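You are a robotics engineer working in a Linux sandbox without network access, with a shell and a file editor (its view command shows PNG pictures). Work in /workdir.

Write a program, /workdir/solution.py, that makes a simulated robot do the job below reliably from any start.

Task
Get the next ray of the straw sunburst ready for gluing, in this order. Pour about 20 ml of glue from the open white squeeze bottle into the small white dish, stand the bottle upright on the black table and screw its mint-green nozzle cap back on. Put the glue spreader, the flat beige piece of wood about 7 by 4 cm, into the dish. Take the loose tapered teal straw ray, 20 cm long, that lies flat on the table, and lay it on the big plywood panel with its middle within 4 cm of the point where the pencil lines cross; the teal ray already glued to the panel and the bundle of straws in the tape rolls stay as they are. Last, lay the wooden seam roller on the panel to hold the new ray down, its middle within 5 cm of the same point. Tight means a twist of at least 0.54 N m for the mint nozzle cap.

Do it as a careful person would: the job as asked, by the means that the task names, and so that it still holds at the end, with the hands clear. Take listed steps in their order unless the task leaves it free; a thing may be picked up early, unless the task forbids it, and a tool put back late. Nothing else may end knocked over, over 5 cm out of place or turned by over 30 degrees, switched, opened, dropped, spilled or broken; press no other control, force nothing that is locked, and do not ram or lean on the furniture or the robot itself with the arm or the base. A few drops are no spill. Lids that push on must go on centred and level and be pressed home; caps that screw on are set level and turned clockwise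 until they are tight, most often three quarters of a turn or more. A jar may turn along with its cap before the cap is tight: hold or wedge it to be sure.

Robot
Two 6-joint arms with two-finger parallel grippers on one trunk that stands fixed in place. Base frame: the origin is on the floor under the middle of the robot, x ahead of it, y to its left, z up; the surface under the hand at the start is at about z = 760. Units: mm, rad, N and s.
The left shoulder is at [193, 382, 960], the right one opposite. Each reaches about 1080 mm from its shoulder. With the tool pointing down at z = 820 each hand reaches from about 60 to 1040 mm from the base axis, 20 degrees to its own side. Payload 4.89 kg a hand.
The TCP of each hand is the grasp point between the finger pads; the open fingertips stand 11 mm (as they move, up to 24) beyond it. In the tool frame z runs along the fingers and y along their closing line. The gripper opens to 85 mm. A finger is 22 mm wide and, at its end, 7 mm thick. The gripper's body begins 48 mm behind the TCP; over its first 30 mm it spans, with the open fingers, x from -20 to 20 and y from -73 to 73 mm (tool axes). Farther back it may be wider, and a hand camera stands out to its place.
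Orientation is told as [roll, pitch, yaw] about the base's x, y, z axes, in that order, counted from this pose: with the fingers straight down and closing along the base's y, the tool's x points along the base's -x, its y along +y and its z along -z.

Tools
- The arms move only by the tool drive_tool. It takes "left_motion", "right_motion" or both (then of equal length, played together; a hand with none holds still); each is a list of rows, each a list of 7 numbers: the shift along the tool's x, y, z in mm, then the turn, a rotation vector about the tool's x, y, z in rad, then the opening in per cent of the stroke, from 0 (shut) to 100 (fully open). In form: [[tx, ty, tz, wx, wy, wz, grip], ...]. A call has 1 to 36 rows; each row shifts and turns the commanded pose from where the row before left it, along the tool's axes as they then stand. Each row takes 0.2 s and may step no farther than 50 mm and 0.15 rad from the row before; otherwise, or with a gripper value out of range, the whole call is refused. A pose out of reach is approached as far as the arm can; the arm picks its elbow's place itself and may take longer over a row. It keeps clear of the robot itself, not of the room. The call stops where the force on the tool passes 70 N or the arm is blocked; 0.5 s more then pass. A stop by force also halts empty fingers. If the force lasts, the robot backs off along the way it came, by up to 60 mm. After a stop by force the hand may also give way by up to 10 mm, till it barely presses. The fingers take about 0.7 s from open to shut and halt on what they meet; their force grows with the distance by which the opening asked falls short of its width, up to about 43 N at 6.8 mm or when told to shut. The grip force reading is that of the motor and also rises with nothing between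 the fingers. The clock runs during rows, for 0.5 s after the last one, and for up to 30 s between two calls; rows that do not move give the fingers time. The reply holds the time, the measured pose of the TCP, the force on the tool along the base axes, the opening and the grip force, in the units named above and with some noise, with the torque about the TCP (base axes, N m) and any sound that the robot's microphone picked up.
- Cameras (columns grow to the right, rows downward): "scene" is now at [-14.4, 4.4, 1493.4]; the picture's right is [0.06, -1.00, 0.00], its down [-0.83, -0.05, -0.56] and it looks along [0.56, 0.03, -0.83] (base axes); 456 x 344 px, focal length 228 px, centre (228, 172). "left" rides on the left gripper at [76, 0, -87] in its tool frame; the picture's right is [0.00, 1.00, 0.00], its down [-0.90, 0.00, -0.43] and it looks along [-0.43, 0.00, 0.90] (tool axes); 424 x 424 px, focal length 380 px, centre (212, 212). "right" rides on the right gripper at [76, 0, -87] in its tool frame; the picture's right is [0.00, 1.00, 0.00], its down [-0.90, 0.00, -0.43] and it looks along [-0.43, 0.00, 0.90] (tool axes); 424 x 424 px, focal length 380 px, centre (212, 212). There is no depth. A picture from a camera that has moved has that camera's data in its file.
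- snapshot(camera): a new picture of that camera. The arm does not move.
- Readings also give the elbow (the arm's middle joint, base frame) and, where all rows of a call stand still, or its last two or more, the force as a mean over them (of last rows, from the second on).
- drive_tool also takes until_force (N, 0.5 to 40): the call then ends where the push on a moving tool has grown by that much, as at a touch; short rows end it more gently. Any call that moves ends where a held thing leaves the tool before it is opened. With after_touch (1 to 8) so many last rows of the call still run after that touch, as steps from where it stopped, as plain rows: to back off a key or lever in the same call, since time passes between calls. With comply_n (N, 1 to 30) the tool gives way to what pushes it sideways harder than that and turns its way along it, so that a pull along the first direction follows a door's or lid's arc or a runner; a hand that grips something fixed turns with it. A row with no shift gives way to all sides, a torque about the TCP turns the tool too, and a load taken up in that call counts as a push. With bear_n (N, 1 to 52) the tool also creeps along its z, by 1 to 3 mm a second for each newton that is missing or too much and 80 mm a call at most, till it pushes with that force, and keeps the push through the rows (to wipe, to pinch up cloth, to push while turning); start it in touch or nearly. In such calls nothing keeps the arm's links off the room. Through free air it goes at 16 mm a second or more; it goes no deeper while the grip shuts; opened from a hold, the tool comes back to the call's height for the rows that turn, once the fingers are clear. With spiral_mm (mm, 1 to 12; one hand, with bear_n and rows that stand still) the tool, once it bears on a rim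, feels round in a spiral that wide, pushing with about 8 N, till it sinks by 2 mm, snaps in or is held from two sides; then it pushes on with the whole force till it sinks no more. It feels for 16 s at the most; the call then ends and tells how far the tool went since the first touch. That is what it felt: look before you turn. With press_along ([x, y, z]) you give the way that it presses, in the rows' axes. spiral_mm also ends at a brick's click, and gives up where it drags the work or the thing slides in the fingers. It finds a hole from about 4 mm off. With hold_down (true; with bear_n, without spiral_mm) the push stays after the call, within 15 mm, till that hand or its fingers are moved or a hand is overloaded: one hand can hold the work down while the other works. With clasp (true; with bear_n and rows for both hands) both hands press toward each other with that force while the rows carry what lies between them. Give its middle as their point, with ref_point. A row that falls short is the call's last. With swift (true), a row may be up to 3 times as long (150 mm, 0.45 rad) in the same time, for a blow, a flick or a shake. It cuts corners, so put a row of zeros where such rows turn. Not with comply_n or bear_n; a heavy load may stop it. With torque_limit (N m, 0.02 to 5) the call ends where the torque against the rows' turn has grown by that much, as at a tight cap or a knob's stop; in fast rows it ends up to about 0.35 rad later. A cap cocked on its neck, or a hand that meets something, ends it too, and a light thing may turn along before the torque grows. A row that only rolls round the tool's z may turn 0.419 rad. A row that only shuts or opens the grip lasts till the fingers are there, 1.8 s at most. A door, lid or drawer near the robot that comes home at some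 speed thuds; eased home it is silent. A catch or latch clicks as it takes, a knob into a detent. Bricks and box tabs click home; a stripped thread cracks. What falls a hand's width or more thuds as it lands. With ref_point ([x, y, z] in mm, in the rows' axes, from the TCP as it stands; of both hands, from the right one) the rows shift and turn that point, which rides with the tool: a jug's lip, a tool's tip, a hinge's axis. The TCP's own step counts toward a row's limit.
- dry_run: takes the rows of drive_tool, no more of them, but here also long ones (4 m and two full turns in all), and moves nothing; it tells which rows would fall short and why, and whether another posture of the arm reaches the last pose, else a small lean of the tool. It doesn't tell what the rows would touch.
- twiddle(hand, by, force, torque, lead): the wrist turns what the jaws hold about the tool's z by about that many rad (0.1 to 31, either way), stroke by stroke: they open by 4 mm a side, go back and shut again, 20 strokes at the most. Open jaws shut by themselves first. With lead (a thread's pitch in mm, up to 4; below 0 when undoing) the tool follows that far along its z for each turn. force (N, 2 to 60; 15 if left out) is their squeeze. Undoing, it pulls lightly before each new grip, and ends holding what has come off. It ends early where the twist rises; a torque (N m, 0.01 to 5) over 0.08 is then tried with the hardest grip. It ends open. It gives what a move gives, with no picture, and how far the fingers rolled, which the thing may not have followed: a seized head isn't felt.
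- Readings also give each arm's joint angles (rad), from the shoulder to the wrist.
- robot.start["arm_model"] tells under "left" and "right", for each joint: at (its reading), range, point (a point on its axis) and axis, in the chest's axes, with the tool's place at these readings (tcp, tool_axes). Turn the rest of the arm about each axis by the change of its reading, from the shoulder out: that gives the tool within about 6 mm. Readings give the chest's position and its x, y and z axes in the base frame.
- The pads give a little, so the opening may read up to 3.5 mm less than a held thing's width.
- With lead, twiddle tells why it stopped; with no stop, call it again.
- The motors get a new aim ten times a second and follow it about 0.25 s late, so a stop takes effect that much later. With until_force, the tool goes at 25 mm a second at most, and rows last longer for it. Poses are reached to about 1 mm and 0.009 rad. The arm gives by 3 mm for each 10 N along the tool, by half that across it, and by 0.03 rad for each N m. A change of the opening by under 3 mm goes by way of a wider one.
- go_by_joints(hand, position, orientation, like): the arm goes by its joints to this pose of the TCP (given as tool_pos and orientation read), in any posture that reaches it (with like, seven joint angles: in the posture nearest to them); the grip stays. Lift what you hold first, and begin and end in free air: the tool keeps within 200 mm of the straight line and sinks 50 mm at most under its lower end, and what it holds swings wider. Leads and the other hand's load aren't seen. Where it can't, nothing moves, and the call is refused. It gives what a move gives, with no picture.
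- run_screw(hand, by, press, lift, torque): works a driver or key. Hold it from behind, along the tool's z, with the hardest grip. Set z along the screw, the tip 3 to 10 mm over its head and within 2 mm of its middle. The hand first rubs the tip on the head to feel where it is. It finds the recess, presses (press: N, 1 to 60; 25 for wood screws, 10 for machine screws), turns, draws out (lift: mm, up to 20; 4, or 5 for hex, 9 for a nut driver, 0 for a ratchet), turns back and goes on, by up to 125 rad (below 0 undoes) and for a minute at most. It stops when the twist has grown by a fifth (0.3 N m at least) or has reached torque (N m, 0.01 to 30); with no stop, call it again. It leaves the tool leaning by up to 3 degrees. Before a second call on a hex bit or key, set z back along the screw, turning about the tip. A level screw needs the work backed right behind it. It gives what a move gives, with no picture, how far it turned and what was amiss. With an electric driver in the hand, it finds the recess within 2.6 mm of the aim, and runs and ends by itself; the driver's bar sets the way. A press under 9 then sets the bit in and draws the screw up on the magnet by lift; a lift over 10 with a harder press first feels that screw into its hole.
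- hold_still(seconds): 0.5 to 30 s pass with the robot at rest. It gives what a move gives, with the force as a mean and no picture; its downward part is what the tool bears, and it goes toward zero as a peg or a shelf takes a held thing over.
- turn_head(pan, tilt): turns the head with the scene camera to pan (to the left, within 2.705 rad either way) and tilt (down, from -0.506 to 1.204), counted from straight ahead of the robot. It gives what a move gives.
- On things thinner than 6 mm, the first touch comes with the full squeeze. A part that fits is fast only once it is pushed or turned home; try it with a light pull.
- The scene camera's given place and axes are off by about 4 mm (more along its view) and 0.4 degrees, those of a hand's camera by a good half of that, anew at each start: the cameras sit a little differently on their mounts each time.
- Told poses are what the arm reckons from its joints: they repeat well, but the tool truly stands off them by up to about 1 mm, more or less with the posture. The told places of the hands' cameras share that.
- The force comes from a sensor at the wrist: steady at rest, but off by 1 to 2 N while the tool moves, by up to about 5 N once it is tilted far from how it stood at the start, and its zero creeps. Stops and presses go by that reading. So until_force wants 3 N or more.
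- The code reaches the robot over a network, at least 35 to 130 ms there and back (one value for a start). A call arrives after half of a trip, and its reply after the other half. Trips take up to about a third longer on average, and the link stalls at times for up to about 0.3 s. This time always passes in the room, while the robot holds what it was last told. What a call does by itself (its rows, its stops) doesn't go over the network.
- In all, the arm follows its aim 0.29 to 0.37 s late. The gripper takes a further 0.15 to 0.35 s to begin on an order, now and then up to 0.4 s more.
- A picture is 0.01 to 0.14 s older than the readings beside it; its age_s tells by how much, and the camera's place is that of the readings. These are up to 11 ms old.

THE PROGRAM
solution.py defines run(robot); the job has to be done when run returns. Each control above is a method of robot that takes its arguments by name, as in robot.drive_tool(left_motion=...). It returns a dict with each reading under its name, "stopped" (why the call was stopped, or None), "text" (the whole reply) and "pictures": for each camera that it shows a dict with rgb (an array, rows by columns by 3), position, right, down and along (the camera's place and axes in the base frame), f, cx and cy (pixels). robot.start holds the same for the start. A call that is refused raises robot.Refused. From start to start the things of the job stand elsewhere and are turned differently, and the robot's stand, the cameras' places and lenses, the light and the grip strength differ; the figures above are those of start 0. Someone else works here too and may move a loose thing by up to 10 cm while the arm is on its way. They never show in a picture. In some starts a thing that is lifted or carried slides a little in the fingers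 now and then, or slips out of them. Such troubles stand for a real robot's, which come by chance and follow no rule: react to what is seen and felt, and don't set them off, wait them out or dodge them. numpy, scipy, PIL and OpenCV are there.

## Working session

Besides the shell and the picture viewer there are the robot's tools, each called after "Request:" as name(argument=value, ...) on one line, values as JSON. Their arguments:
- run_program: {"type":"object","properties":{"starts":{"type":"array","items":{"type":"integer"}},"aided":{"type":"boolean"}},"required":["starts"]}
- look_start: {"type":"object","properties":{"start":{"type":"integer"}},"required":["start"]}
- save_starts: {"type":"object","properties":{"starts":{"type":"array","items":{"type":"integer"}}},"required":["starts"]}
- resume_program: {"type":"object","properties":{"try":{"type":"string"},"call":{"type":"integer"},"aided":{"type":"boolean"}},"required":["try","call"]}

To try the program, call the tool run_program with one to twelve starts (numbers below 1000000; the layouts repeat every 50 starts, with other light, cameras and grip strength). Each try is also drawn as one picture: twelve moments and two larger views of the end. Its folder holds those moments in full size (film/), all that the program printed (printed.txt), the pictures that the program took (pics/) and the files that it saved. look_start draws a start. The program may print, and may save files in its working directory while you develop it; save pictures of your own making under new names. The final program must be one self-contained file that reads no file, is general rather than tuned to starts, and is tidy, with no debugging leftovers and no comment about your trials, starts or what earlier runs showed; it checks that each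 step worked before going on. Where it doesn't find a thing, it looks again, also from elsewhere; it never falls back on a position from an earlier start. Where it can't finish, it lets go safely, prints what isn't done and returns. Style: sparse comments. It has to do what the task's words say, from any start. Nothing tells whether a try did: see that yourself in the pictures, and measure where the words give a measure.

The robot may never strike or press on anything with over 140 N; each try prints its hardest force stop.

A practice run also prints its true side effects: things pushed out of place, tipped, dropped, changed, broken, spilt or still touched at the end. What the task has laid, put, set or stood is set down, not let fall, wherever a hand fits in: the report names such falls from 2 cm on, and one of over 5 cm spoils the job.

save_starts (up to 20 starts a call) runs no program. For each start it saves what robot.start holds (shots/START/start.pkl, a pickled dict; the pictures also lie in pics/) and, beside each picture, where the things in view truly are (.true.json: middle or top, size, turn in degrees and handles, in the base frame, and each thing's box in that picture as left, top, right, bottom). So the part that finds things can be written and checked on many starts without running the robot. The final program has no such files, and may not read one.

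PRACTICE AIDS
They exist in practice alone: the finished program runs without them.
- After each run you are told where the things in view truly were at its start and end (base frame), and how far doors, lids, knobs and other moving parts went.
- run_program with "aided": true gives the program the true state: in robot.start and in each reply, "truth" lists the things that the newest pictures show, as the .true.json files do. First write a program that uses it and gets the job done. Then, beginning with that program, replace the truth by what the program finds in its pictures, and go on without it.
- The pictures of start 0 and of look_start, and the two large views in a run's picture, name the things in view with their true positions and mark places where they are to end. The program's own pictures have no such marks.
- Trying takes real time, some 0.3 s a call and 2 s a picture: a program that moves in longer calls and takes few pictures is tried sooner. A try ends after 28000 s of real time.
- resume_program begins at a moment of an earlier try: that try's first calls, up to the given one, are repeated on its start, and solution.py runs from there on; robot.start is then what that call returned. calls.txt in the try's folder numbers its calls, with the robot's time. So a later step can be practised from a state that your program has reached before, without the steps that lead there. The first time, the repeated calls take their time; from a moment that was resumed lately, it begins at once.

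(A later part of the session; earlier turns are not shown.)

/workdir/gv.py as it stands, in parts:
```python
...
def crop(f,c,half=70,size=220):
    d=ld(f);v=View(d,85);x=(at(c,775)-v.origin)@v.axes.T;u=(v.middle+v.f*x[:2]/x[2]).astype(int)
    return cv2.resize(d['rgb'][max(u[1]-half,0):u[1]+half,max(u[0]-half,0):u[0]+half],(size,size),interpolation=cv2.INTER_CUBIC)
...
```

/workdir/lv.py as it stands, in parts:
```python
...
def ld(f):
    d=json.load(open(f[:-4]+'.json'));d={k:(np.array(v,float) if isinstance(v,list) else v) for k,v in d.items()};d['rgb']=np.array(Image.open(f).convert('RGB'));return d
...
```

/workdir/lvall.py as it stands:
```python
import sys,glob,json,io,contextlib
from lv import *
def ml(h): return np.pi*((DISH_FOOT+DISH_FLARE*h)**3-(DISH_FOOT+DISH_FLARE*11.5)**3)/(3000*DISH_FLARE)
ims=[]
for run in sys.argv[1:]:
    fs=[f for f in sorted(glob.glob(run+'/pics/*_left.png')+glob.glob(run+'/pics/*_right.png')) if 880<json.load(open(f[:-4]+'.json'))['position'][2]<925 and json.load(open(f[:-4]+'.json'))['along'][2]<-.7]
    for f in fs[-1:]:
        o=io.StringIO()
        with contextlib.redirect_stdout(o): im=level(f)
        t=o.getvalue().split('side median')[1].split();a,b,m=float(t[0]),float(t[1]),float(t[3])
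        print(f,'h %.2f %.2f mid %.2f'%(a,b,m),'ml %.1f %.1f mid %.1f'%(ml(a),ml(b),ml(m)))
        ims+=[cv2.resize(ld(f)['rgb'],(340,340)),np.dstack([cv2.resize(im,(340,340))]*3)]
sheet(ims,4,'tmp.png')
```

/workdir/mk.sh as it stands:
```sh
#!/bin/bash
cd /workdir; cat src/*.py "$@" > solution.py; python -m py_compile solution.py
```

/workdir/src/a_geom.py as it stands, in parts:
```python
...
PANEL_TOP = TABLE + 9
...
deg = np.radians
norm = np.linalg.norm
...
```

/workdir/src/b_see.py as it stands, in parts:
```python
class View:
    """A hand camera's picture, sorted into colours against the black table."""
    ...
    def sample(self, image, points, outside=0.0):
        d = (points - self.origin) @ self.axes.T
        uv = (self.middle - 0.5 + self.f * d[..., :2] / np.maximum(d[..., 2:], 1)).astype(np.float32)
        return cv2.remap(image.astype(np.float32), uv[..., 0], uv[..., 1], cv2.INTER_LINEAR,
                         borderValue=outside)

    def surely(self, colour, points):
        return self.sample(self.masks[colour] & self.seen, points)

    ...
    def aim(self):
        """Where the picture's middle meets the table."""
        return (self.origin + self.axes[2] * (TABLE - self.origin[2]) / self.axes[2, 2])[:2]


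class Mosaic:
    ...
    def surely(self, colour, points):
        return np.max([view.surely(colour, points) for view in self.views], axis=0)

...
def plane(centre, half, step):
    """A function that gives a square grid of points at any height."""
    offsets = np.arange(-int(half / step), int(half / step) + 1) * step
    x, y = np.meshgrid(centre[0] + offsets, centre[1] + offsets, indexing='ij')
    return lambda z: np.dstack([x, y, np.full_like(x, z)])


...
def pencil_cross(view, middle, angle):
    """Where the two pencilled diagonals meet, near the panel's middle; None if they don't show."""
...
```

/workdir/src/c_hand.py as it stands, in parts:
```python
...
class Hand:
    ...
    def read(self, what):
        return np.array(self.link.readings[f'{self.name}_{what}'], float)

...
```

Request:
run_program(starts=[262,110,108,114,127,133,140,147], aided=true)

```text
start 262: the program ran to its end; ended at 503 s after 263 calls; force stops 0; side effects: none; picture: runs/030_start262/film.png
truly, at the start (base frame, mm): white glue bottle middle [565.0, 805.0, 833.0], turned 20.0 degrees; white glue dish middle [659.0, 629.0, 774.0], turned 98.0 degrees; black work table top [710.0, 250.0, 760.0], turned 90.0 degrees; veneer glue spreader middle [765.0, 610.0, 762.0], turned 129.0 degrees; cut teal ray middle [550.0, -80.0, 760.0], its own corners [[650.0, -84.0, 760.0], [450.0, -71.0, 760.0], [450.0, -80.0, 760.0], [650.0, -85.0, 760.0]], 100% lying open; pencilled plywood panel middle [649.0, 249.0, 765.0], turned 135.0 degrees; wooden seam roller middle [730.0, 59.0, 773.0], turned 135.0 degrees; veneer slip middle [534.0, 34.0, 760.0], turned 92.0 degrees; seam roller wheel middle [688.0, 8.0, 775.0], turned to -1.4 degrees (shut 0.0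, open 360.0); masking tape roll middle [800.0, -60.0, 886.0], turned 70.0 degrees; masking tape roll middle [801.0, -58.0, 850.0], turned -30.0 degrees; long teal straw middle [834.0, -63.0, 892.0], its own corners [[764.0, -51.0, 760.0], [922.0, -87.0, 1011.0], [924.0, -79.0, 1011.0], [766.0, -43.0, 760.0]], 93% lying open; long teal straw middle [825.0, -82.0, 889.0], its own corners [[764.0, -70.0, 761.0], [899.0, -109.0, 1008.0], [902.0, -101.0, 1008.0], [767.0, -62.0, 760.0]], 91% lying open; white straightedge middle [622.0, 380.0, 773.0], turned 90.0 degrees; small hammer middle [554.0, -205.0, 771.0], turned 28.0 degrees; masking tape roll middle [799.0, -62.0, 814.0], turned -130.0 degrees
truly, at the end (base frame, mm): white glue bottle middle [453.0, 308.0, 833.0], turned -87.0 degrees; white glue dish middle [659.0, 629.0, 774.0], turned 98.0 degrees; black work table top [710.0, 250.0, 760.0], turned 90.0 degrees; veneer glue spreader middle [659.0, 630.0, 776.0], turned 0.0 degrees; cut teal ray middle [659.0, 242.0, 769.0], its own corners [[725.0, 317.0, 769.0], [590.0, 170.0, 769.0], [597.0, 164.0, 769.0], [726.0, 316.0, 769.0]], 100% lying open; pencilled plywood panel middle [649.0, 249.0, 765.0], turned 135.0 degrees; wooden seam roller middle [657.0, 248.0, 783.0], turned 141.0 degrees; mint nozzle cap middle [453.0, 308.0, 919.0], turned 22.0 degrees; seam roller wheel middle [620.0, 192.0, 784.0], turned to -4.8 degrees (shut 0.0, open 360.0); white straightedge middle [622.0, 380.0, 773.0], turned 90.0 degrees; masking tape roll middle [606.0, 490.0, 814.0], turned -70.0 degrees; masking tape roll middle [606.0, 489.0, 778.0], turned 160.0 degrees; masking tape roll middle [800.0, -60.0, 886.0], turned 70.0 degrees; long teal straw middle [827.0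, -50.0, 884.0], its own corners [[773.0, -42.0, 760.0], [894.0, -67.0, 1001.0], [894.0, -59.0, 1001.0], [773.0, -34.0, 761.0]], 82% lying open; masking tape roll middle [801.0, -58.0, 850.0], turned -30.0 degrees; long teal straw middle [834.0, -63.0, 892.0], its own corners [[764.0, -51.0, 760.0], [922.0, -87.0, 1011.0], [924.0, -79.0, 1011.0], [766.0, -43.0, 760.0]], 93% lying open
truly, parts that move: seam roller wheel turns from 0 (shut) to 360 (open) degrees: -1.4 at the start, -4.8 to -1.4 on the way, -4.8 at the end; press hand wheel turns from 0 (shut) to 2088 (open) degrees: 0 at the start, 0 to 0 on the way, 0 at the end; press platen slides from 0 (shut) to 58 (open) mm: 0 at the start, 0 to 0 on the way, 0 at the end
All done.

start 110: the program ran to its end; ended at 457 s after 241 calls; force stops 0; side effects: none; picture: runs/030_start110/film.png
truly, at the start (base frame, mm): white glue bottle middle [441.0, 594.0, 833.0], turned 74.0 degrees; white glue dish middle [704.0, 655.0, 774.0], turned 120.0 degrees; black work table top [710.0, 250.0, 760.0], turned 90.0 degrees; veneer glue spreader middle [783.0, 544.0, 762.0], turned -19.0 degrees; cut teal ray middle [550.0, -80.0, 760.0], its own corners [[650.0, -84.0, 760.0], [450.0, -71.0, 760.0], [450.0, -80.0, 760.0], [650.0, -85.0, 760.0]], 100% lying open; pencilled plywood panel middle [649.0, 249.0, 765.0], turned 135.0 degrees; wooden seam roller middle [730.0, 59.0, 773.0], turned 135.0 degrees; mint nozzle cap middle [460.0, 470.0, 786.0], turned 90.0 degrees; masking tape roll middle [606.0, 490.0, 814.0], turned -70.0 degrees; veneer slip middle [534.0, 34.0, 760.0], turned 92.0 degrees; straw sliver middle [604.0, 489.0, 787.0], its own corners [[624.0, 456.0, 760.0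], [582.0, 518.0, 817.0], [585.0, 520.0, 817.0], [627.0, 458.0, 760.0]], 100% lying open; masking tape roll middle [606.0, 489.0, 778.0], turned 160.0 degrees; seam roller wheel middle [688.0, 8.0, 775.0], turned to -1.4 degrees (shut 0.0, open 360.0); white straightedge middle [622.0, 380.0, 773.0], turned 90.0 degrees; masking tape roll middle [800.0, -60.0, 886.0], turned 70.0 degrees; straw sliver middle [625.0, 496.0, 761.0], its own corners [[637.0, 474.0, 760.0], [619.0, 520.0, 760.0], [614.0, 518.0, 760.0], [631.0, 472.0, 760.0]], 100% lying open
truly, at the end (base frame, mm): white glue bottle middle [451.0, 311.0, 833.0], turned 3.0 degrees; white glue dish middle [704.0, 655.0, 774.0], turned 120.0 degrees; black work table top [710.0, 250.0, 760.0], turned 90.0 degrees; cut teal ray middle [656.0, 243.0, 769.0], its own corners [[720.0, 320.0, 769.0], [588.0, 169.0, 769.0], [595.0, 164.0, 769.0], [721.0, 319.0, 769.0]], 100% lying open; pencilled plywood panel middle [649.0, 249.0, 765.0], turned 135.0 degrees; wooden seam roller middle [652.0, 249.0, 783.0], turned 141.0 degrees; mint nozzle cap middle [451.0, 311.0, 919.0], turned 26.0 degrees; seam roller wheel middle [615.0, 194.0, 784.0], turned to -0.3 degrees (shut 0.0, open 360.0); white straightedge middle [622.0, 380.0, 773.0], turned 90.0 degrees; masking tape roll middle [606.0, 490.0, 814.0], turned -70.0 degrees; masking tape roll middle [606.0, 489.0, 778.0], turned 160.0 degrees; masking tape roll middle [800.0, -60.0, 886.0], turned 70.0 degrees; long teal straw middle [827.0, -50.0, 884.0], its own corners [[773.0, -42.0, 760.0], [894.0, -67.0, 1001.0], [894.0, -59.0, 1001.0], [773.0, -34.0, 761.0]], 82% lying open; masking tape roll middle [801.0, -58.0, 850.0], turned -30.0 degrees; long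 teal straw middle [834.0, -63.0, 892.0], its own corners [[764.0, -51.0, 760.0], [922.0, -87.0, 1011.0], [924.0, -79.0, 1011.0], [766.0, -43.0, 760.0]], 93% lying open; masking tape roll middle [799.0, -62.0, 814.0], turned -130.0 degrees
truly, parts that move: seam roller wheel turns from 0 (shut) to 360 (open) degrees: -1.4 at the start, -2.1 to -0.3 on the way, -0.3 at the end; press hand wheel turns from 0 (shut) to 2088 (open) degrees: 0 at the start, 0 to 0 on the way, 0 at the end; press platen slides from 0 (shut) to 58 (open) mm: 0 at the start, 0 to 0 on the way, 0 at the end
All done.

start 108: the program ran to its end; ended at 455 s after 250 calls; force stops 0; side effects: none; picture: runs/030_start108/film.png
truly, at the start (base frame, mm): white glue bottle middle [534.0, 632.0, 833.0], turned -157.0 degrees; white glue dish middle [688.0, 643.0, 774.0], turned 87.0 degrees; black work table top [760.0, 250.0, 760.0], turned 90.0 degrees; veneer glue spreader middle [807.0, 621.0, 762.0], turned 66.0 degrees; cut teal ray middle [600.0, -80.0, 760.0], its own corners [[700.0, -84.0, 760.0], [500.0, -71.0, 760.0], [500.0, -80.0, 760.0], [700.0, -85.0, 760.0]], 100% lying open; pencilled plywood panel middle [699.0, 249.0, 765.0], turned 135.0 degrees; wooden seam roller middle [780.0, 59.0, 773.0], turned 135.0 degrees; veneer slip middle [584.0, 34.0, 760.0], turned 92.0 degrees; seam roller wheel middle [738.0, 8.0, 775.0], turned to -1.4 degrees (shut 0.0, open 360.0); masking tape roll middle [850.0, -60.0, 886.0], turned 70.0 degrees; masking tape roll middle [851.0, -58.0, 850.0], turned -30.0 degrees; long teal straw middle [877.0, -50.0, 884.0], its own corners [[823.0, -42.0, 760.0], [944.0, -67.0, 1001.0], [944.0, -59.0, 1001.0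], [823.0, -34.0, 761.0]], 82% lying open; long teal straw middle [875.0, -82.0, 889.0], its own corners [[814.0, -70.0, 761.0], [949.0, -109.0, 1008.0], [952.0, -101.0, 1008.0], [817.0, -62.0, 760.0]], 91% lying open; long teal straw middle [884.0, -63.0, 892.0], its own corners [[814.0, -51.0, 760.0], [972.0, -87.0, 1011.0], [974.0, -79.0, 1011.0], [816.0, -43.0, 760.0]], 93% lying open; long teal straw middle [891.0, -75.0, 896.0], its own corners [[813.0, -60.0, 760.0], [997.0, -107.0, 1009.0], [1000.0, -99.0, 1009.0], [815.0, -52.0, 760.0]], 100% lying open; mint nozzle cap middle [510.0, 470.0, 786.0], turned 90.0 degrees
truly, at the end (base frame, mm): white glue bottle middle [502.0, 308.0, 833.0], turned 116.0 degrees; white glue dish middle [688.0, 643.0, 774.0], turned 87.0 degrees; black work table top [760.0, 250.0, 760.0], turned 90.0 degrees; veneer glue spreader middle [688.0, 643.0, 776.0], turned 0.0 degrees; cut teal ray middle [682.0, 267.0, 769.0], its own corners [[741.0, 347.0, 769.0], [619.0, 189.0, 769.0], [626.0, 184.0, 769.0], [742.0, 347.0, 769.0]], 100% lying open; pencilled plywood panel middle [699.0, 249.0, 765.0], turned 135.0 degrees; wooden seam roller middle [675.0, 266.0, 783.0], turned 143.0 degrees; mint nozzle cap middle [502.0, 308.0, 919.0], turned -6.0 degrees; seam roller wheel middle [640.0, 209.0, 784.0], turned to -1.2 degrees (shut 0.0, open 360.0); white straightedge middle [672.0, 380.0, 773.0], turned 90.0 degrees; masking tape roll middle [656.0, 490.0, 814.0], turned -70.0 degrees; masking tape roll middle [656.0, 489.0, 778.0], turned 160.0 degrees; masking tape roll middle [850.0, -60.0, 886.0], turned 70.0 degrees; long teal straw middle [877.0, -50.0, 884.0], its own corners [[823.0, -42.0, 760.0], [944.0, -67.0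, 1001.0], [944.0, -59.0, 1001.0], [823.0, -34.0, 761.0]], 82% lying open; masking tape roll middle [851.0, -58.0, 850.0], turned -30.0 degrees; long teal straw middle [884.0, -63.0, 892.0], its own corners [[814.0, -51.0, 760.0], [972.0, -87.0, 1011.0], [974.0, -79.0, 1011.0], [816.0, -43.0, 760.0]], 93% lying open
truly, parts that move: seam roller wheel turns from 0 (shut) to 360 (open) degrees: -1.4 at the start, -2.6 to -1.2 on the way, -1.2 at the end; press platen slides from 0 (shut) to 58 (open) mm: 0 at the start, 0 to 0 on the way, 0 at the end; press hand wheel turns from 0 (shut) to 2088 (open) degrees: 0 at the start, 0 to 0 on the way, 0 at the end
All done.

start 114: the program ran to its end; ended at 442 s after 240 calls; force stops 0; side effects: none; picture: runs/030_start114/film.png
truly, at the start (base frame, mm): white glue bottle middle [523.0, 565.0, 833.0], turned -29.0 degrees; white glue dish middle [741.0, 583.0, 774.0], turned -102.0 degrees; black work table top [760.0, 200.0, 760.0], turned 90.0 degrees; veneer glue spreader middle [894.0, 475.0, 762.0], turned -2.0 degrees; cut teal ray middle [600.0, -130.0, 760.0], its own corners [[700.0, -134.0, 760.0], [500.0, -121.0, 760.0], [500.0, -130.0, 760.0], [700.0, -135.0, 760.0]], 100% lying open; pencilled plywood panel middle [699.0, 199.0, 765.0], turned 135.0 degrees; wooden seam roller middle [780.0, 9.0, 773.0], turned 135.0 degrees; veneer slip middle [584.0, -16.0, 760.0], turned 92.0 degrees; seam roller wheel middle [738.0, -42.0, 775.0], turned to -1.4 degrees (shut 0.0, open 360.0); mint nozzle cap middle [510.0, 420.0, 786.0], turned 90.0 degrees; masking tape roll middle [656.0, 440.0, 814.0], turned -70.0 degrees; masking tape roll middle [850.0, -110.0, 886.0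], turned 70.0 degrees; straw sliver middle [654.0, 439.0, 787.0], its own corners [[674.0, 406.0, 760.0], [632.0, 468.0, 817.0], [635.0, 470.0, 817.0], [677.0, 408.0, 760.0]], 100% lying open; masking tape roll middle [656.0, 439.0, 778.0], turned 160.0 degrees; masking tape roll middle [851.0, -108.0, 850.0], turned -30.0 degrees; long teal straw middle [875.0, -132.0, 889.0], its own corners [[814.0, -120.0, 761.0], [949.0, -159.0, 1008.0], [952.0, -151.0, 1008.0], [817.0, -112.0, 760.0]], 91% lying open
truly, at the end (base frame, mm): white glue bottle middle [502.0, 259.0, 833.0], turned -107.0 degrees; white glue dish middle [741.0, 583.0, 774.0], turned -102.0 degrees; black work table top [760.0, 200.0, 760.0], turned 90.0 degrees; veneer glue spreader middle [741.0, 583.0, 776.0], turned 0.0 degrees; cut teal ray middle [698.0, 198.0, 769.0], its own corners [[752.0, 282.0, 769.0], [640.0, 118.0, 769.0], [647.0, 113.0, 769.0], [753.0, 282.0, 769.0]], 100% lying open; pencilled plywood panel middle [699.0, 199.0, 765.0], turned 135.0 degrees; wooden seam roller middle [702.0, 193.0, 783.0], turned -32.0 degrees; mint nozzle cap middle [502.0, 259.0, 919.0], turned -6.0 degrees; seam roller wheel middle [731.0, 253.0, 784.0], turned to -1.7 degrees (shut 0.0, open 360.0); white straightedge middle [672.0, 330.0, 773.0], turned 90.0 degrees; masking tape roll middle [656.0, 440.0, 814.0], turned -70.0 degrees; masking tape roll middle [656.0, 439.0, 778.0], turned 160.0 degrees; masking tape roll middle [850.0, -110.0, 886.0], turned 70.0 degrees; long teal straw middle [877.0, -100.0, 884.0], its own corners [[823.0, -92.0, 760.0], [944.0, -117.0, 1001.0], [944.0, -109.0, 1001.0], [823.0, -84.0, 761.0]], 82% lying open; masking tape roll middle [851.0, -108.0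, 850.0], turned -30.0 degrees; long teal straw middle [884.0, -113.0, 892.0], its own corners [[814.0, -101.0, 760.0], [972.0, -137.0, 1011.0], [974.0, -129.0, 1011.0], [816.0, -93.0, 760.0]], 93% lying open
truly, parts that move: seam roller wheel turns from 0 (shut) to 360 (open) degrees: -1.4 at the start, -1.7 to -1.3 on the way, -1.7 at the end; press platen slides from 0 (shut) to 58 (open) mm: 0 at the start, 0 to 0 on the way, 0 at the end; press hand wheel turns from 0 (shut) to 2088 (open) degrees: 0 at the start, 0 to 0 on the way, 0 at the end
All done.

start 127: the program ran to its end; ended at 474 s after 260 calls; force stops 0; side effects: none; picture: runs/030_start127/film.png
truly, at the start (base frame, mm): white glue bottle middle [430.0, 622.0, 833.0], turned 79.0 degrees; white glue dish middle [670.0, 650.0, 774.0], turned 90.0 degrees; black work table top [710.0, 250.0, 760.0], turned 90.0 degrees; veneer glue spreader middle [787.0, 633.0, 762.0], turned -41.0 degrees; cut teal ray middle [550.0, -80.0, 760.0], its own corners [[650.0, -84.0, 760.0], [450.0, -71.0, 760.0], [450.0, -80.0, 760.0], [650.0, -85.0, 760.0]], 100% lying open; pencilled plywood panel middle [649.0, 249.0, 765.0], turned 135.0 degrees; wooden seam roller middle [730.0, 59.0, 773.0], turned 135.0 degrees; veneer slip middle [534.0, 34.0, 760.0], turned 92.0 degrees; seam roller wheel middle [688.0, 8.0, 775.0], turned to -1.4 degrees (shut 0.0, open 360.0); masking tape roll middle [800.0, -60.0, 886.0], turned 70.0 degrees; long teal straw middle [827.0, -50.0, 884.0], its own corners [[773.0, -42.0, 760.0], [894.0, -67.0, 1001.0], [894.0, -59.0, 1001.0], [773.0, -34.0, 761.0]], 82% lying open; masking tape roll middle [801.0, -58.0, 850.0], turned -30.0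 degrees; long teal straw middle [834.0, -63.0, 892.0], its own corners [[764.0, -51.0, 760.0], [922.0, -87.0, 1011.0], [924.0, -79.0, 1011.0], [766.0, -43.0, 760.0]], 93% lying open; long teal straw middle [825.0, -82.0, 889.0], its own corners [[764.0, -70.0, 761.0], [899.0, -109.0, 1008.0], [902.0, -101.0, 1008.0], [767.0, -62.0, 760.0]], 91% lying open; long teal straw middle [841.0, -75.0, 896.0], its own corners [[763.0, -60.0, 760.0], [947.0, -107.0, 1009.0], [950.0, -99.0, 1009.0], [765.0, -52.0, 760.0]], 100% lying open; masking tape roll middle [799.0, -62.0, 814.0], turned -130.0 degrees
truly, at the end (base frame, mm): white glue bottle middle [453.0, 311.0, 833.0], turned 3.0 degrees; white glue dish middle [670.0, 650.0, 774.0], turned 90.0 degrees; black work table top [710.0, 250.0, 760.0], turned 90.0 degrees; veneer glue spreader middle [670.0, 650.0, 776.0], turned -179.0 degrees; cut teal ray middle [652.0, 250.0, 769.0], its own corners [[718.0, 325.0, 769.0], [581.0, 179.0, 769.0], [588.0, 173.0, 769.0], [719.0, 324.0, 769.0]], 100% lying open; pencilled plywood panel middle [649.0, 249.0, 765.0], turned 135.0 degrees; wooden seam roller middle [648.0, 258.0, 783.0], turned 139.0 degrees; mint nozzle cap middle [453.0, 311.0, 919.0], turned 24.0 degrees; seam roller wheel middle [609.0, 204.0, 784.0], turned to -2.2 degrees (shut 0.0, open 360.0); white straightedge middle [622.0, 380.0, 773.0], turned 90.0 degrees; masking tape roll middle [606.0, 490.0, 814.0], turned -70.0 degrees; masking tape roll middle [606.0, 489.0, 778.0], turned 160.0 degrees; masking tape roll middle [800.0, -60.0, 886.0], turned 70.0 degrees; long teal straw middle [827.0, -50.0, 884.0], its own corners [[773.0, -42.0, 760.0], [894.0, -67.0, 1001.0], [894.0, -59.0, 1001.0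], [773.0, -34.0, 761.0]], 82% lying open; masking tape roll middle [801.0, -58.0, 850.0], turned -30.0 degrees; long teal straw middle [834.0, -63.0, 892.0], its own corners [[764.0, -51.0, 760.0], [922.0, -87.0, 1011.0], [924.0, -79.0, 1011.0], [766.0, -43.0, 760.0]], 93% lying open
truly, parts that move: seam roller wheel turns from 0 (shut) to 360 (open) degrees: -1.4 at the start, -2.2 to -1.4 on the way, -2.2 at the end; press hand wheel turns from 0 (shut) to 2088 (open) degrees: 0 at the start, 0 to 0 on the way, 0 at the end; press platen slides from 0 (shut) to 58 (open) mm: 0 at the start, 0 to 0 on the way, 0 at the end
All done.

start 133: the program ran to its end; ended at 471 s after 255 calls; force stops 0; side effects: none; picture: runs/030_start133/film.png
truly, at the start (base frame, mm): white glue bottle middle [550.0, 536.0, 833.0], turned -31.0 degrees; white glue dish middle [798.0, 619.0, 774.0], turned 156.0 degrees; black work table top [810.0, 200.0, 760.0], turned 90.0 degrees; veneer glue spreader middle [835.0, 498.0, 762.0], turned 107.0 degrees; cut teal ray middle [650.0, -130.0, 760.0], its own corners [[750.0, -134.0, 760.0], [550.0, -121.0, 760.0], [550.0, -130.0, 760.0], [750.0, -135.0, 760.0]], 100% lying open; pencilled plywood panel middle [749.0, 199.0, 765.0], turned 135.0 degrees; wooden seam roller middle [830.0, 9.0, 773.0], turned 135.0 degrees; veneer slip middle [634.0, -16.0, 760.0], turned 92.0 degrees; mint nozzle cap middle [560.0, 420.0, 786.0], turned 90.0 degrees; seam roller wheel middle [788.0, -42.0, 775.0], turned to -1.4 degrees (shut 0.0, open 360.0); masking tape roll middle [706.0, 440.0, 814.0], turned -70.0 degrees; masking tape roll middle [900.0, -110.0, 886.0], turned 70.0 degrees; small hammer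 middle [654.0, -255.0, 771.0], turned 28.0 degrees; straw sliver middle [704.0, 439.0, 787.0], its own corners [[724.0, 406.0, 760.0], [682.0, 468.0, 817.0], [685.0, 470.0, 817.0], [727.0, 408.0, 760.0]], 100% lying open; masking tape roll middle [901.0, -108.0, 850.0], turned -30.0 degrees; masking tape roll middle [706.0, 439.0, 778.0], turned 160.0 degrees
truly, at the end (base frame, mm): white glue bottle middle [552.0, 263.0, 833.0], turned -57.0 degrees; white glue dish middle [798.0, 619.0, 774.0], turned 156.0 degrees; black work table top [810.0, 200.0, 760.0], turned 90.0 degrees; cut teal ray middle [755.0, 194.0, 769.0], its own corners [[812.0, 276.0, 769.0], [702.0, 109.0, 769.0], [695.0, 114.0, 769.0], [811.0, 276.0, 769.0]], 100% lying open; pencilled plywood panel middle [749.0, 199.0, 765.0], turned 135.0 degrees; wooden seam roller middle [758.0, 185.0, 783.0], turned -34.0 degrees; mint nozzle cap middle [552.0, 263.0, 919.0], turned 11.0 degrees; seam roller wheel middle [790.0, 243.0, 784.0], turned to -1.1 degrees (shut 0.0, open 360.0); white straightedge middle [722.0, 330.0, 773.0], turned 90.0 degrees; masking tape roll middle [706.0, 440.0, 814.0], turned -70.0 degrees; masking tape roll middle [706.0, 439.0, 778.0], turned 160.0 degrees; masking tape roll middle [900.0, -110.0, 886.0], turned 70.0 degrees; long teal straw middle [927.0, -100.0, 884.0], its own corners [[873.0, -92.0, 760.0], [994.0, -117.0, 1001.0], [994.0, -109.0, 1001.0], [873.0, -84.0, 761.0]], 82% lying open; masking tape roll middle [901.0, -108.0, 850.0], turned -30.0 degrees; long teal straw middle [934.0, -113.0, 892.0], its own corners [[864.0, -101.0, 760.0], [1022.0, -137.0, 1011.0], [1024.0, -129.0, 1011.0], [866.0, -93.0, 760.0]], 93% lying open; masking tape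 roll middle [899.0, -112.0, 814.0], turned -130.0 degrees
truly, parts that move: seam roller wheel turns from 0 (shut) to 360 (open) degrees: -1.4 at the start, -1.6 to -1.1 on the way, -1.1 at the end; press platen slides from 0 (shut) to 58 (open) mm: 0 at the start, 0 to 0 on the way, 0 at the end; press hand wheel turns from 0 (shut) to 2088 (open) degrees: 0 at the start, 0 to 0 on the way, 0 at the end
All done.

start 140: the program ran to its end; ended at 464 s after 261 calls; force stops 0; side effects: none; picture: runs/030_start140/film.png
truly, at the start (base frame, mm): white glue bottle middle [587.0, 447.0, 833.0], turned 86.0 degrees; white glue dish middle [843.0, 575.0, 774.0], turned 94.0 degrees; black work table top [810.0, 150.0, 760.0], turned 90.0 degrees; veneer glue spreader middle [869.0, 457.0, 762.0], turned -169.0 degrees; cut teal ray middle [650.0, -180.0, 760.0], its own corners [[750.0, -184.0, 760.0], [550.0, -171.0, 760.0], [550.0, -180.0, 760.0], [750.0, -185.0, 760.0]], 100% lying open; pencilled plywood panel middle [749.0, 149.0, 765.0], turned 135.0 degrees; wooden seam roller middle [830.0, -41.0, 773.0], turned 135.0 degrees; mint nozzle cap middle [560.0, 370.0, 786.0], turned 90.0 degrees; veneer slip middle [634.0, -66.0, 760.0], turned 92.0 degrees; masking tape roll middle [706.0, 390.0, 814.0], turned -70.0 degrees; masking tape roll middle [706.0, 389.0, 778.0], turned 160.0 degrees; seam roller wheel middle [788.0, -92.0, 775.0], turned to -1.4 degrees (shut 0.0, open 360.0); red glue brush middle [620.0, 625.0, 764.0], turned 6.0 degrees; straw sliver middle [725.0, 396.0, 761.0], its own corners [[737.0, 374.0, 760.0], [719.0, 421.0, 760.0], [713.0, 418.0, 760.0], [731.0, 372.0, 760.0]], 100% lying open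; white straightedge middle [722.0, 280.0, 773.0], turned 90.0 degrees; masking tape roll middle [900.0, -160.0, 886.0], turned 70.0 degrees
truly, at the end (base frame, mm): white glue bottle middle [550.0, 213.0, 833.0], turned 24.0 degrees; black work table top [810.0, 150.0, 760.0], turned 90.0 degrees; cut teal ray middle [764.0, 138.0, 769.0], its own corners [[833.0, 211.0, 769.0], [691.0, 70.0, 769.0], [697.0, 64.0, 769.0], [834.0, 210.0, 769.0]], 100% lying open; pencilled plywood panel middle [749.0, 149.0, 765.0], turned 135.0 degrees; wooden seam roller middle [768.0, 130.0, 783.0], turned -45.0 degrees; mint nozzle cap middle [550.0, 213.0, 919.0], turned -2.0 degrees; seam roller wheel middle [811.0, 181.0, 784.0], turned to -2.3 degrees (shut 0.0, open 360.0); white straightedge middle [722.0, 280.0, 773.0], turned 90.0 degrees; masking tape roll middle [706.0, 390.0, 814.0], turned -70.0 degrees; masking tape roll middle [706.0, 389.0, 778.0], turned 160.0 degrees; masking tape roll middle [900.0, -160.0, 886.0], turned 70.0 degrees; long teal straw middle [927.0, -150.0, 884.0], its own corners [[873.0, -142.0, 760.0], [994.0, -167.0, 1001.0], [994.0, -158.0, 1001.0], [873.0, -134.0, 761.0]], 82% lying open; masking tape roll middle [901.0, -157.0, 850.0], turned -30.0 degrees; long teal straw middle [934.0, -162.0, 892.0], its own corners [[864.0, -150.0, 760.0], [1023.0, -187.0, 1011.0], [1024.0, -178.0, 1011.0], [867.0, -142.0, 760.0]], 93% lying open; masking tape roll middle [899.0, -162.0, 814.0], turned -130.0 degrees; long teal straw middle [925.0, -182.0, 889.0], its own corners [[864.0, -170.0, 761.0], [999.0, -209.0, 1008.0], [1002.0, -201.0, 1008.0], [867.0, -162.0, 760.0]], 91% lying open
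truly, parts that move: seam roller wheel turns from 0 (shut) to 360 (open) degrees: -1.4 at the start, -2.3 to -1.4 on the way, -2.3 at the end; press hand wheel turns from 0 (shut) to 2088 (open) degrees: 0 at the start, 0 to 0 on the way, 0 at the end; press platen slides from 0 (shut) to 58 (open) mm: 0 at the start, 0 to 0 on the way, 0 at the end
All done.

start 147: the program ran to its end; ended at 460 s after 256 calls; force stops 0; side effects: none; picture: runs/030_start147/film.png
truly, at the start (base frame, mm): white glue bottle middle [490.0, 614.0, 833.0], turned 107.0 degrees; white glue dish middle [670.0, 650.0, 774.0], turned 90.0 degrees; black work table top [710.0, 250.0, 760.0], turned 90.0 degrees; veneer glue spreader middle [790.0, 626.0, 762.0], turned -125.0 degrees; cut teal ray middle [550.0, -80.0, 760.0], its own corners [[650.0, -84.0, 760.0], [450.0, -71.0, 760.0], [450.0, -80.0, 760.0], [650.0, -85.0, 760.0]], 100% lying open; pencilled plywood panel middle [649.0, 249.0, 765.0], turned 135.0 degrees; wooden seam roller middle [730.0, 59.0, 773.0], turned 135.0 degrees; mint nozzle cap middle [460.0, 470.0, 786.0], turned 90.0 degrees; masking tape roll middle [606.0, 490.0, 814.0], turned -70.0 degrees; straw sliver middle [604.0, 489.0, 787.0], its own corners [[624.0, 456.0, 760.0], [582.0, 518.0, 817.0], [585.0, 520.0, 817.0], [627.0, 458.0, 760.0]], 100% lying open; veneer slip middle [534.0, 34.0, 760.0], turned 92.0 degrees; masking tape roll middle [606.0, 489.0, 778.0], turned 160.0 degrees; straw sliver middle [625.0, 496.0, 761.0], its own corners [[637.0, 474.0, 760.0], [619.0, 520.0, 760.0], [614.0, 518.0, 760.0], [631.0, 472.0, 760.0]], 100% lying open; white straightedge middle [622.0, 380.0, 773.0], turned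 90.0 degrees; red glue brush middle [520.0, 725.0, 764.0], turned 6.0 degrees; seam roller wheel middle [688.0, 8.0, 775.0], turned to -1.4 degrees (shut 0.0, open 360.0)
truly, at the end (base frame, mm): white glue bottle middle [450.0, 314.0, 833.0], turned 34.0 degrees; white glue dish middle [670.0, 650.0, 774.0], turned 90.0 degrees; black work table top [710.0, 250.0, 760.0], turned 90.0 degrees; veneer glue spreader middle [670.0, 650.0, 775.0], turned 180.0 degrees; cut teal ray middle [648.0, 248.0, 769.0], its own corners [[712.0, 325.0, 769.0], [587.0, 169.0, 769.0], [580.0, 175.0, 769.0], [711.0, 325.0, 769.0]], 100% lying open; pencilled plywood panel middle [649.0, 249.0, 765.0], turned 135.0 degrees; wooden seam roller middle [645.0, 255.0, 783.0], turned 140.0 degrees; seam roller wheel middle [607.0, 200.0, 784.0], turned to 1.4 degrees (shut 0.0, open 360.0); mint nozzle cap middle [450.0, 314.0, 919.0], turned 23.0 degrees; white straightedge middle [622.0, 380.0, 773.0], turned 90.0 degrees; masking tape roll middle [606.0, 490.0, 814.0], turned -70.0 degrees; masking tape roll middle [606.0, 489.0, 778.0], turned 160.0 degrees; masking tape roll middle [800.0, -60.0, 886.0], turned 70.0 degrees; long teal straw middle [827.0, -50.0, 884.0], its own corners [[773.0, -42.0, 760.0], [894.0, -67.0, 1001.0], [894.0, -59.0, 1001.0], [773.0, -34.0, 761.0]], 82% lying open; masking tape roll middle [801.0, -58.0, 850.0], turned -30.0 degrees; long teal straw middle [834.0, -63.0, 892.0], its own corners [[764.0, -51.0, 760.0], [922.0, -87.0, 1011.0], [924.0, -79.0, 1011.0], [766.0, -43.0, 760.0]], 93% lying open
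truly, parts that move: seam roller wheel turns from 0 (shut) to 360 (open) degrees: -1.4 at the start, -1.5 to 1.4 on the way, 1.4 at the end; press hand wheel turns from 0 (shut) to 2088 (open) degrees: 0 at the start, 0 to 0 on the way, 0 at the end; press platen slides from 0 (shut) to 58 (open) mm: 0 at the start, 0 to 0 on the way, 0 at the end
All done.
```

```bash
cd /workdir; ./mk.sh; python3 lvall.py runs/030_start*; for s in 262 110 108 114 127 133 140 147; do echo == $s; grep "wait 0.5" runs/030_start$s/log.txt | awk '{printf "%s ", $4}'; echo; tail -12 runs/030_start$s/log.txt | grep -E "match|plan move the roller"; done
```

```text
runs/030_start108/pics/223_left.png h 11.25 16.70 mid 16.62 ml -1.0 23.4 mid 23.0
runs/030_start110/pics/214_left.png h 12.65 15.07 mid 16.07 ml 4.9 15.7 mid 20.4
runs/030_start114/pics/216_left.png h 11.52 16.37 mid 16.37 ml 0.1 21.8 mid 21.8
runs/030_start127/pics/233_left.png h 10.85 16.42 mid 16.22 ml -2.7 22.0 mid 21.1
runs/030_start133/pics/229_left.png h 10.17 15.85 mid 15.77 ml -5.4 19.3 mid 19.0
runs/030_start140/pics/237_left.png h 11.37 15.95 mid 15.92 ml -0.5 19.8 mid 19.7
runs/030_start147/pics/228_left.png h 9.97 16.07 mid 16.30 ml -6.3 20.4 mid 21.4
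runs/030_start262/pics/237_left.png h 11.77 16.65 mid 16.62 ml 1.2 23.1 mid 23.0
== 262
-0.01 -0.47 0.12 0.52 0.6 0.68 0.77 
   plan move the roller (left (0 0.419 0) 1) cost 25
   match roller 0.77 [724.24  48.6 ] 225
   match 0.90 [658.74 235.28] 230
== 110
-0.01 -0.34 0.21 0.62 0.71 0.8 
   plan move the roller (left (0 0.419 0) 1) cost 25
   match roller 0.77 [725.42  44.54] 225
   match 0.93 [656.45 237.38] 231
== 108
-0.02 -0.52 0.04 0.52 0.61 0.69 0.74 0.86 
   plan move the roller (left (0 0.628 0.122) 1) cost 89
   match roller 0.76 [767.83  38.73] 226
   match 0.90 [678.08 254.14] 235
== 114
-0.02 -0.55 0.01 0.54 0.62 0.71 0.76 
   plan move the roller (left (0 0 0) 0) cost 8
   match roller 0.92 [783.3    2.97] 225
   match 0.95 [694.62 198.09] 58
== 127
0.03 -0.4 0.12 0.69 0.76 0.85 
   plan move the roller (left (0 0.419 0) 1) cost 25
   match roller 0.78 [725.87  47.71] 225
   match 0.83 [646.35 242.34] 230
== 133
0.03 -0.5 0.01 0.52 0.6 0.68 0.77 0.85 
   plan move the roller (left (0 0 0) 0) cost 0
   match roller 0.92 [828.1   -1.75] 225
   match 0.89 [758.32 184.44] 56
== 140
0.01 -0.49 0.02 0.51 0.6 0.67 0.74 0.82 
   plan move the roller (left (0 0 0.122) 0) cost 31
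   match roller 0.91 [833.57 -45.94] 226
   match 0.93 [762.84 137.48] 46
== 147
0.0 -0.58 -0.03 0.58 0.68 0.79 
   plan move the roller (left (0 0.419 0) 1) cost 25
   match roller 0.76 [726.06  44.12] 225
   match 0.88 [644.72 244.56] 231
```

View /workdir/runs/030_start108/film.png

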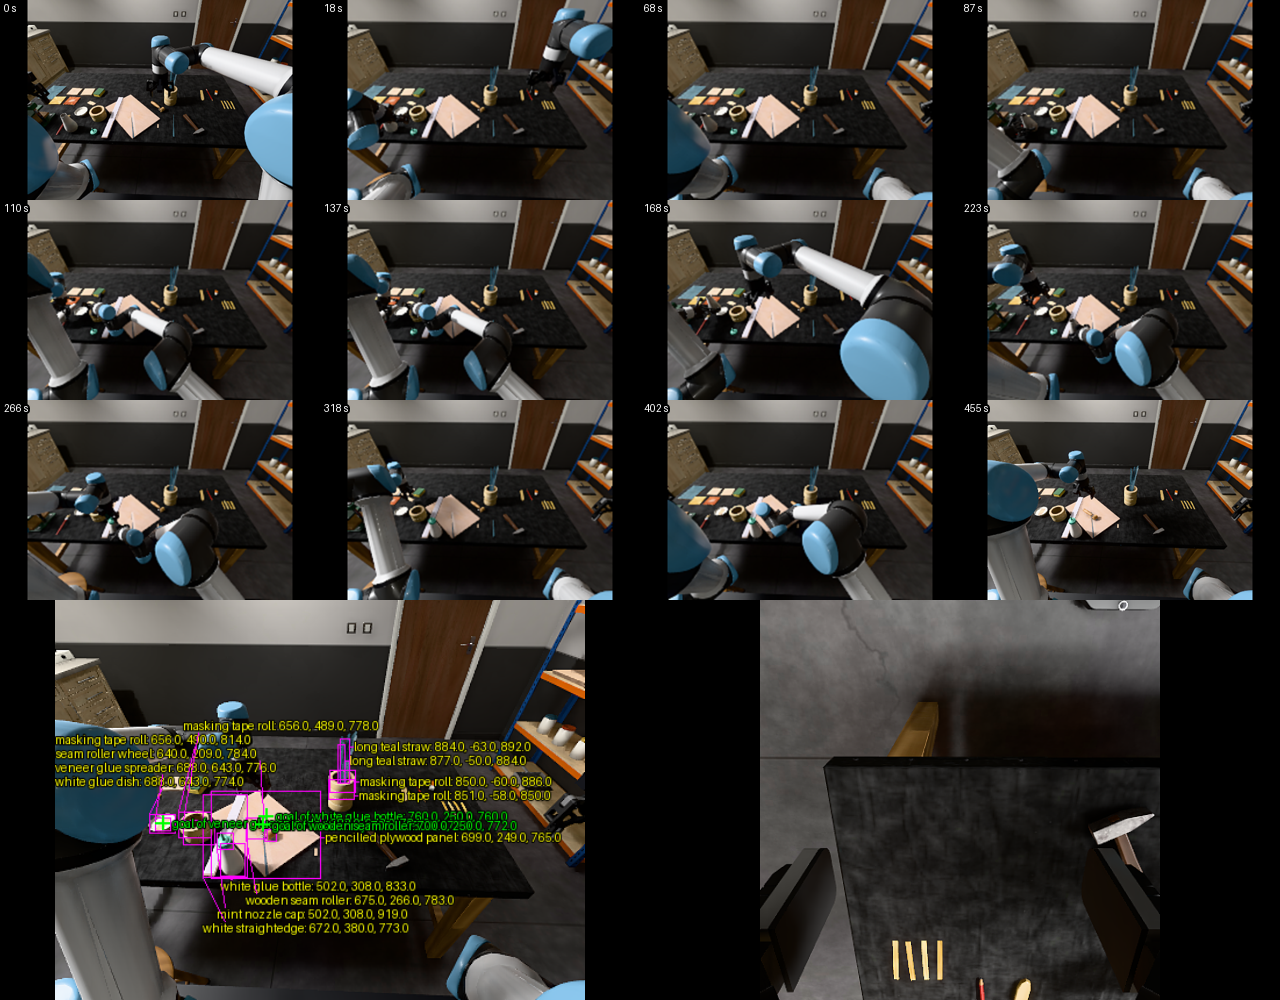

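```bash
cd /workdir; cat > endv.py <<'EOF'
import sys,glob
from PIL import Image,ImageDraw
runs=sys.argv[1:];n=len(runs)
im=Image.new('RGB',(320*4,320*((2*n+3)//4)))
for i,r in enumerate(runs):
    fs=sorted(f for f in glob.glob(r+'/pics/*.png') if 'scene' not in f)
    last=fs[-1];rays=[f for f in fs if 'right' in f and f!=last]
    for k,f in enumerate((rays[-1],last)):
        p=Image.open(f).crop((62,40,362,340)).resize((320,320),Image.LANCZOS);ImageDraw.Draw(p).text((4,4),r[-8:]+' '+f.split('/')[-1],fill=(255,0,0))
        j=2*i+k;im.paste(p,(320*(j%4),320*(j//4)))
im.save('tmp.png')
EOF
python3 endv.py runs/030_start*
```

```text
(no output)
```

View /workdir/tmp.png

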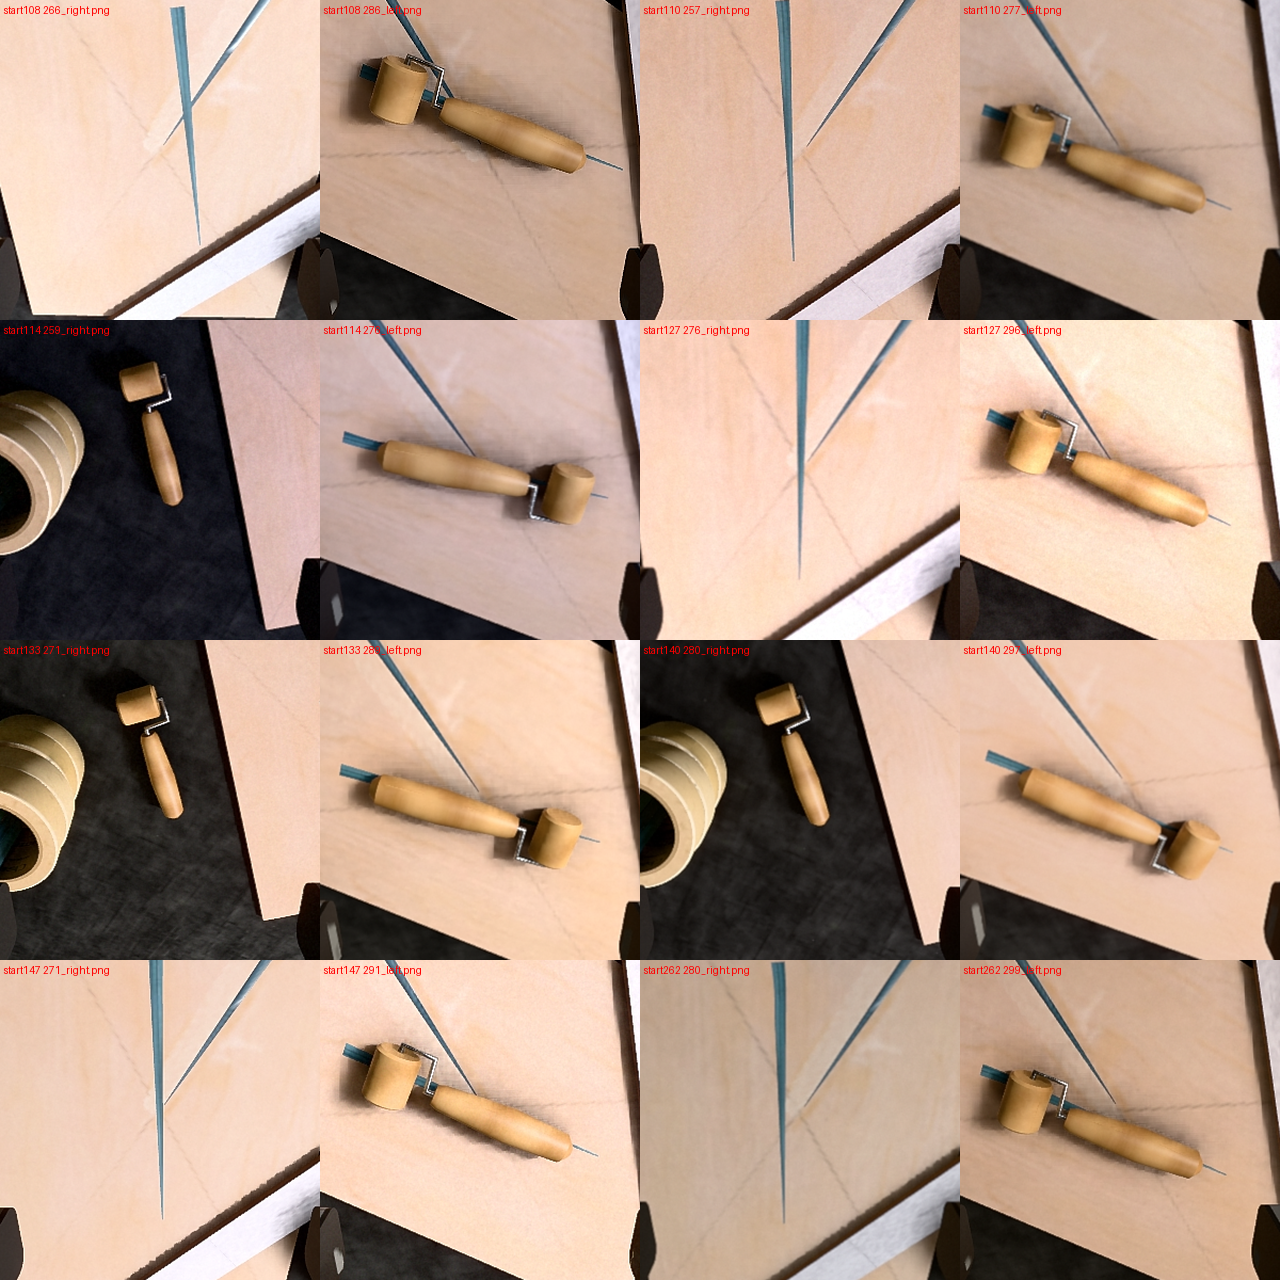

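```bash
cd /workdir; cat > cr.py <<'EOF'
from lv import *
import glob,json,sys
out=[]
for run in sorted(glob.glob('runs/030_start*')+glob.glob('runs/029_start*')):
    txt=open(run+'/log.txt').read().split()
    panel=np.array([float(txt[2].strip('[]') or txt[3]),0]) if 0 else None
    import re
    m=re.search(r'match [\d.]+ \[\s*([\d.]+)\s+([\d.]+)\s*\] (\d+)',open(run+'/log.txt').read());panel=(np.array([float(m[1]),float(m[2])]),deg(float(m[3])))
    for f in sorted(glob.glob(run+'/pics/*_right.png')):
        d=ld(f);v=View(d,85)
        if 1030<d['position'][2]<1070 and norm(v.aim()-panel[0])<90:
            c=pencil_cross(v,*panel);cc=panel[0] if c is None else c
            res=[]
            for half in (100,70):
                grid=plane(cc,half,2.0)(PANEL_TOP);pts=grid[v.surely('bluer',grid)>.5][:,:2]
                res+=[len(pts),(pts-cc).mean(0).round() if len(pts) else None]
            print(run[-8:],f[-13:],panel[0],c if c is None else c.round(),*res)
            if '108' in run:
                grid=plane(cc,100,.5)(PANEL_TOP)
                im=np.dstack([v.sample(v.rgb[...,k],grid) for k in range(3)]);m=v.surely('bluer',grid)>.5
                im2=im.copy();im2[m]=(255,0,0);cv2.imwrite('tmp.png',np.hstack([im,im2])[...,::-1])
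            break
EOF
python3 cr.py
```

```text
_start60 237_right.png [649.67 250.  ] [648. 248.] 201 [-26. -15.] 54 [-49. -13.]
_start74 246_right.png [750.   154.33] [749. 151.] 133 [-35. -31.] 62 [-46. -13.]
_start84 269_right.png [703.33 154.33] [700. 151.] 82 [-69. -12.] 40 [-51. -13.]
_start91 241_right.png [649.67 254.67] [648. 250.] 148 [-24. -37.] 63 [-47. -13.]
_start96 229_right.png [703.33 201.  ] [700. 200.] 192 [-29. -30.] 101 [-39. -12.]
start110 225_right.png [654.33 247.67] [650. 250.] 117 [-59. -19.] 65 [-45. -12.]
start114 226_right.png [696.33 201.  ] [699. 199.] 242 [-29.  -8.] 63 [-47. -13.]
start127 244_right.png [652. 250.] [650. 252.] 132 [-52. -13.] 56 [-50. -14.]
start140 247_right.png [752.33 149.67] [751. 149.] 111 [-63. -17.] 65 [-46. -13.]
start147 239_right.png [649.67 252.33] [650. 251.] 114 [-63. -17.] 66 [-46. -13.]
start262 248_right.png [649.67 250.  ] [650. 248.] 118 [-67.  -7.] 60 [-48. -13.]
```

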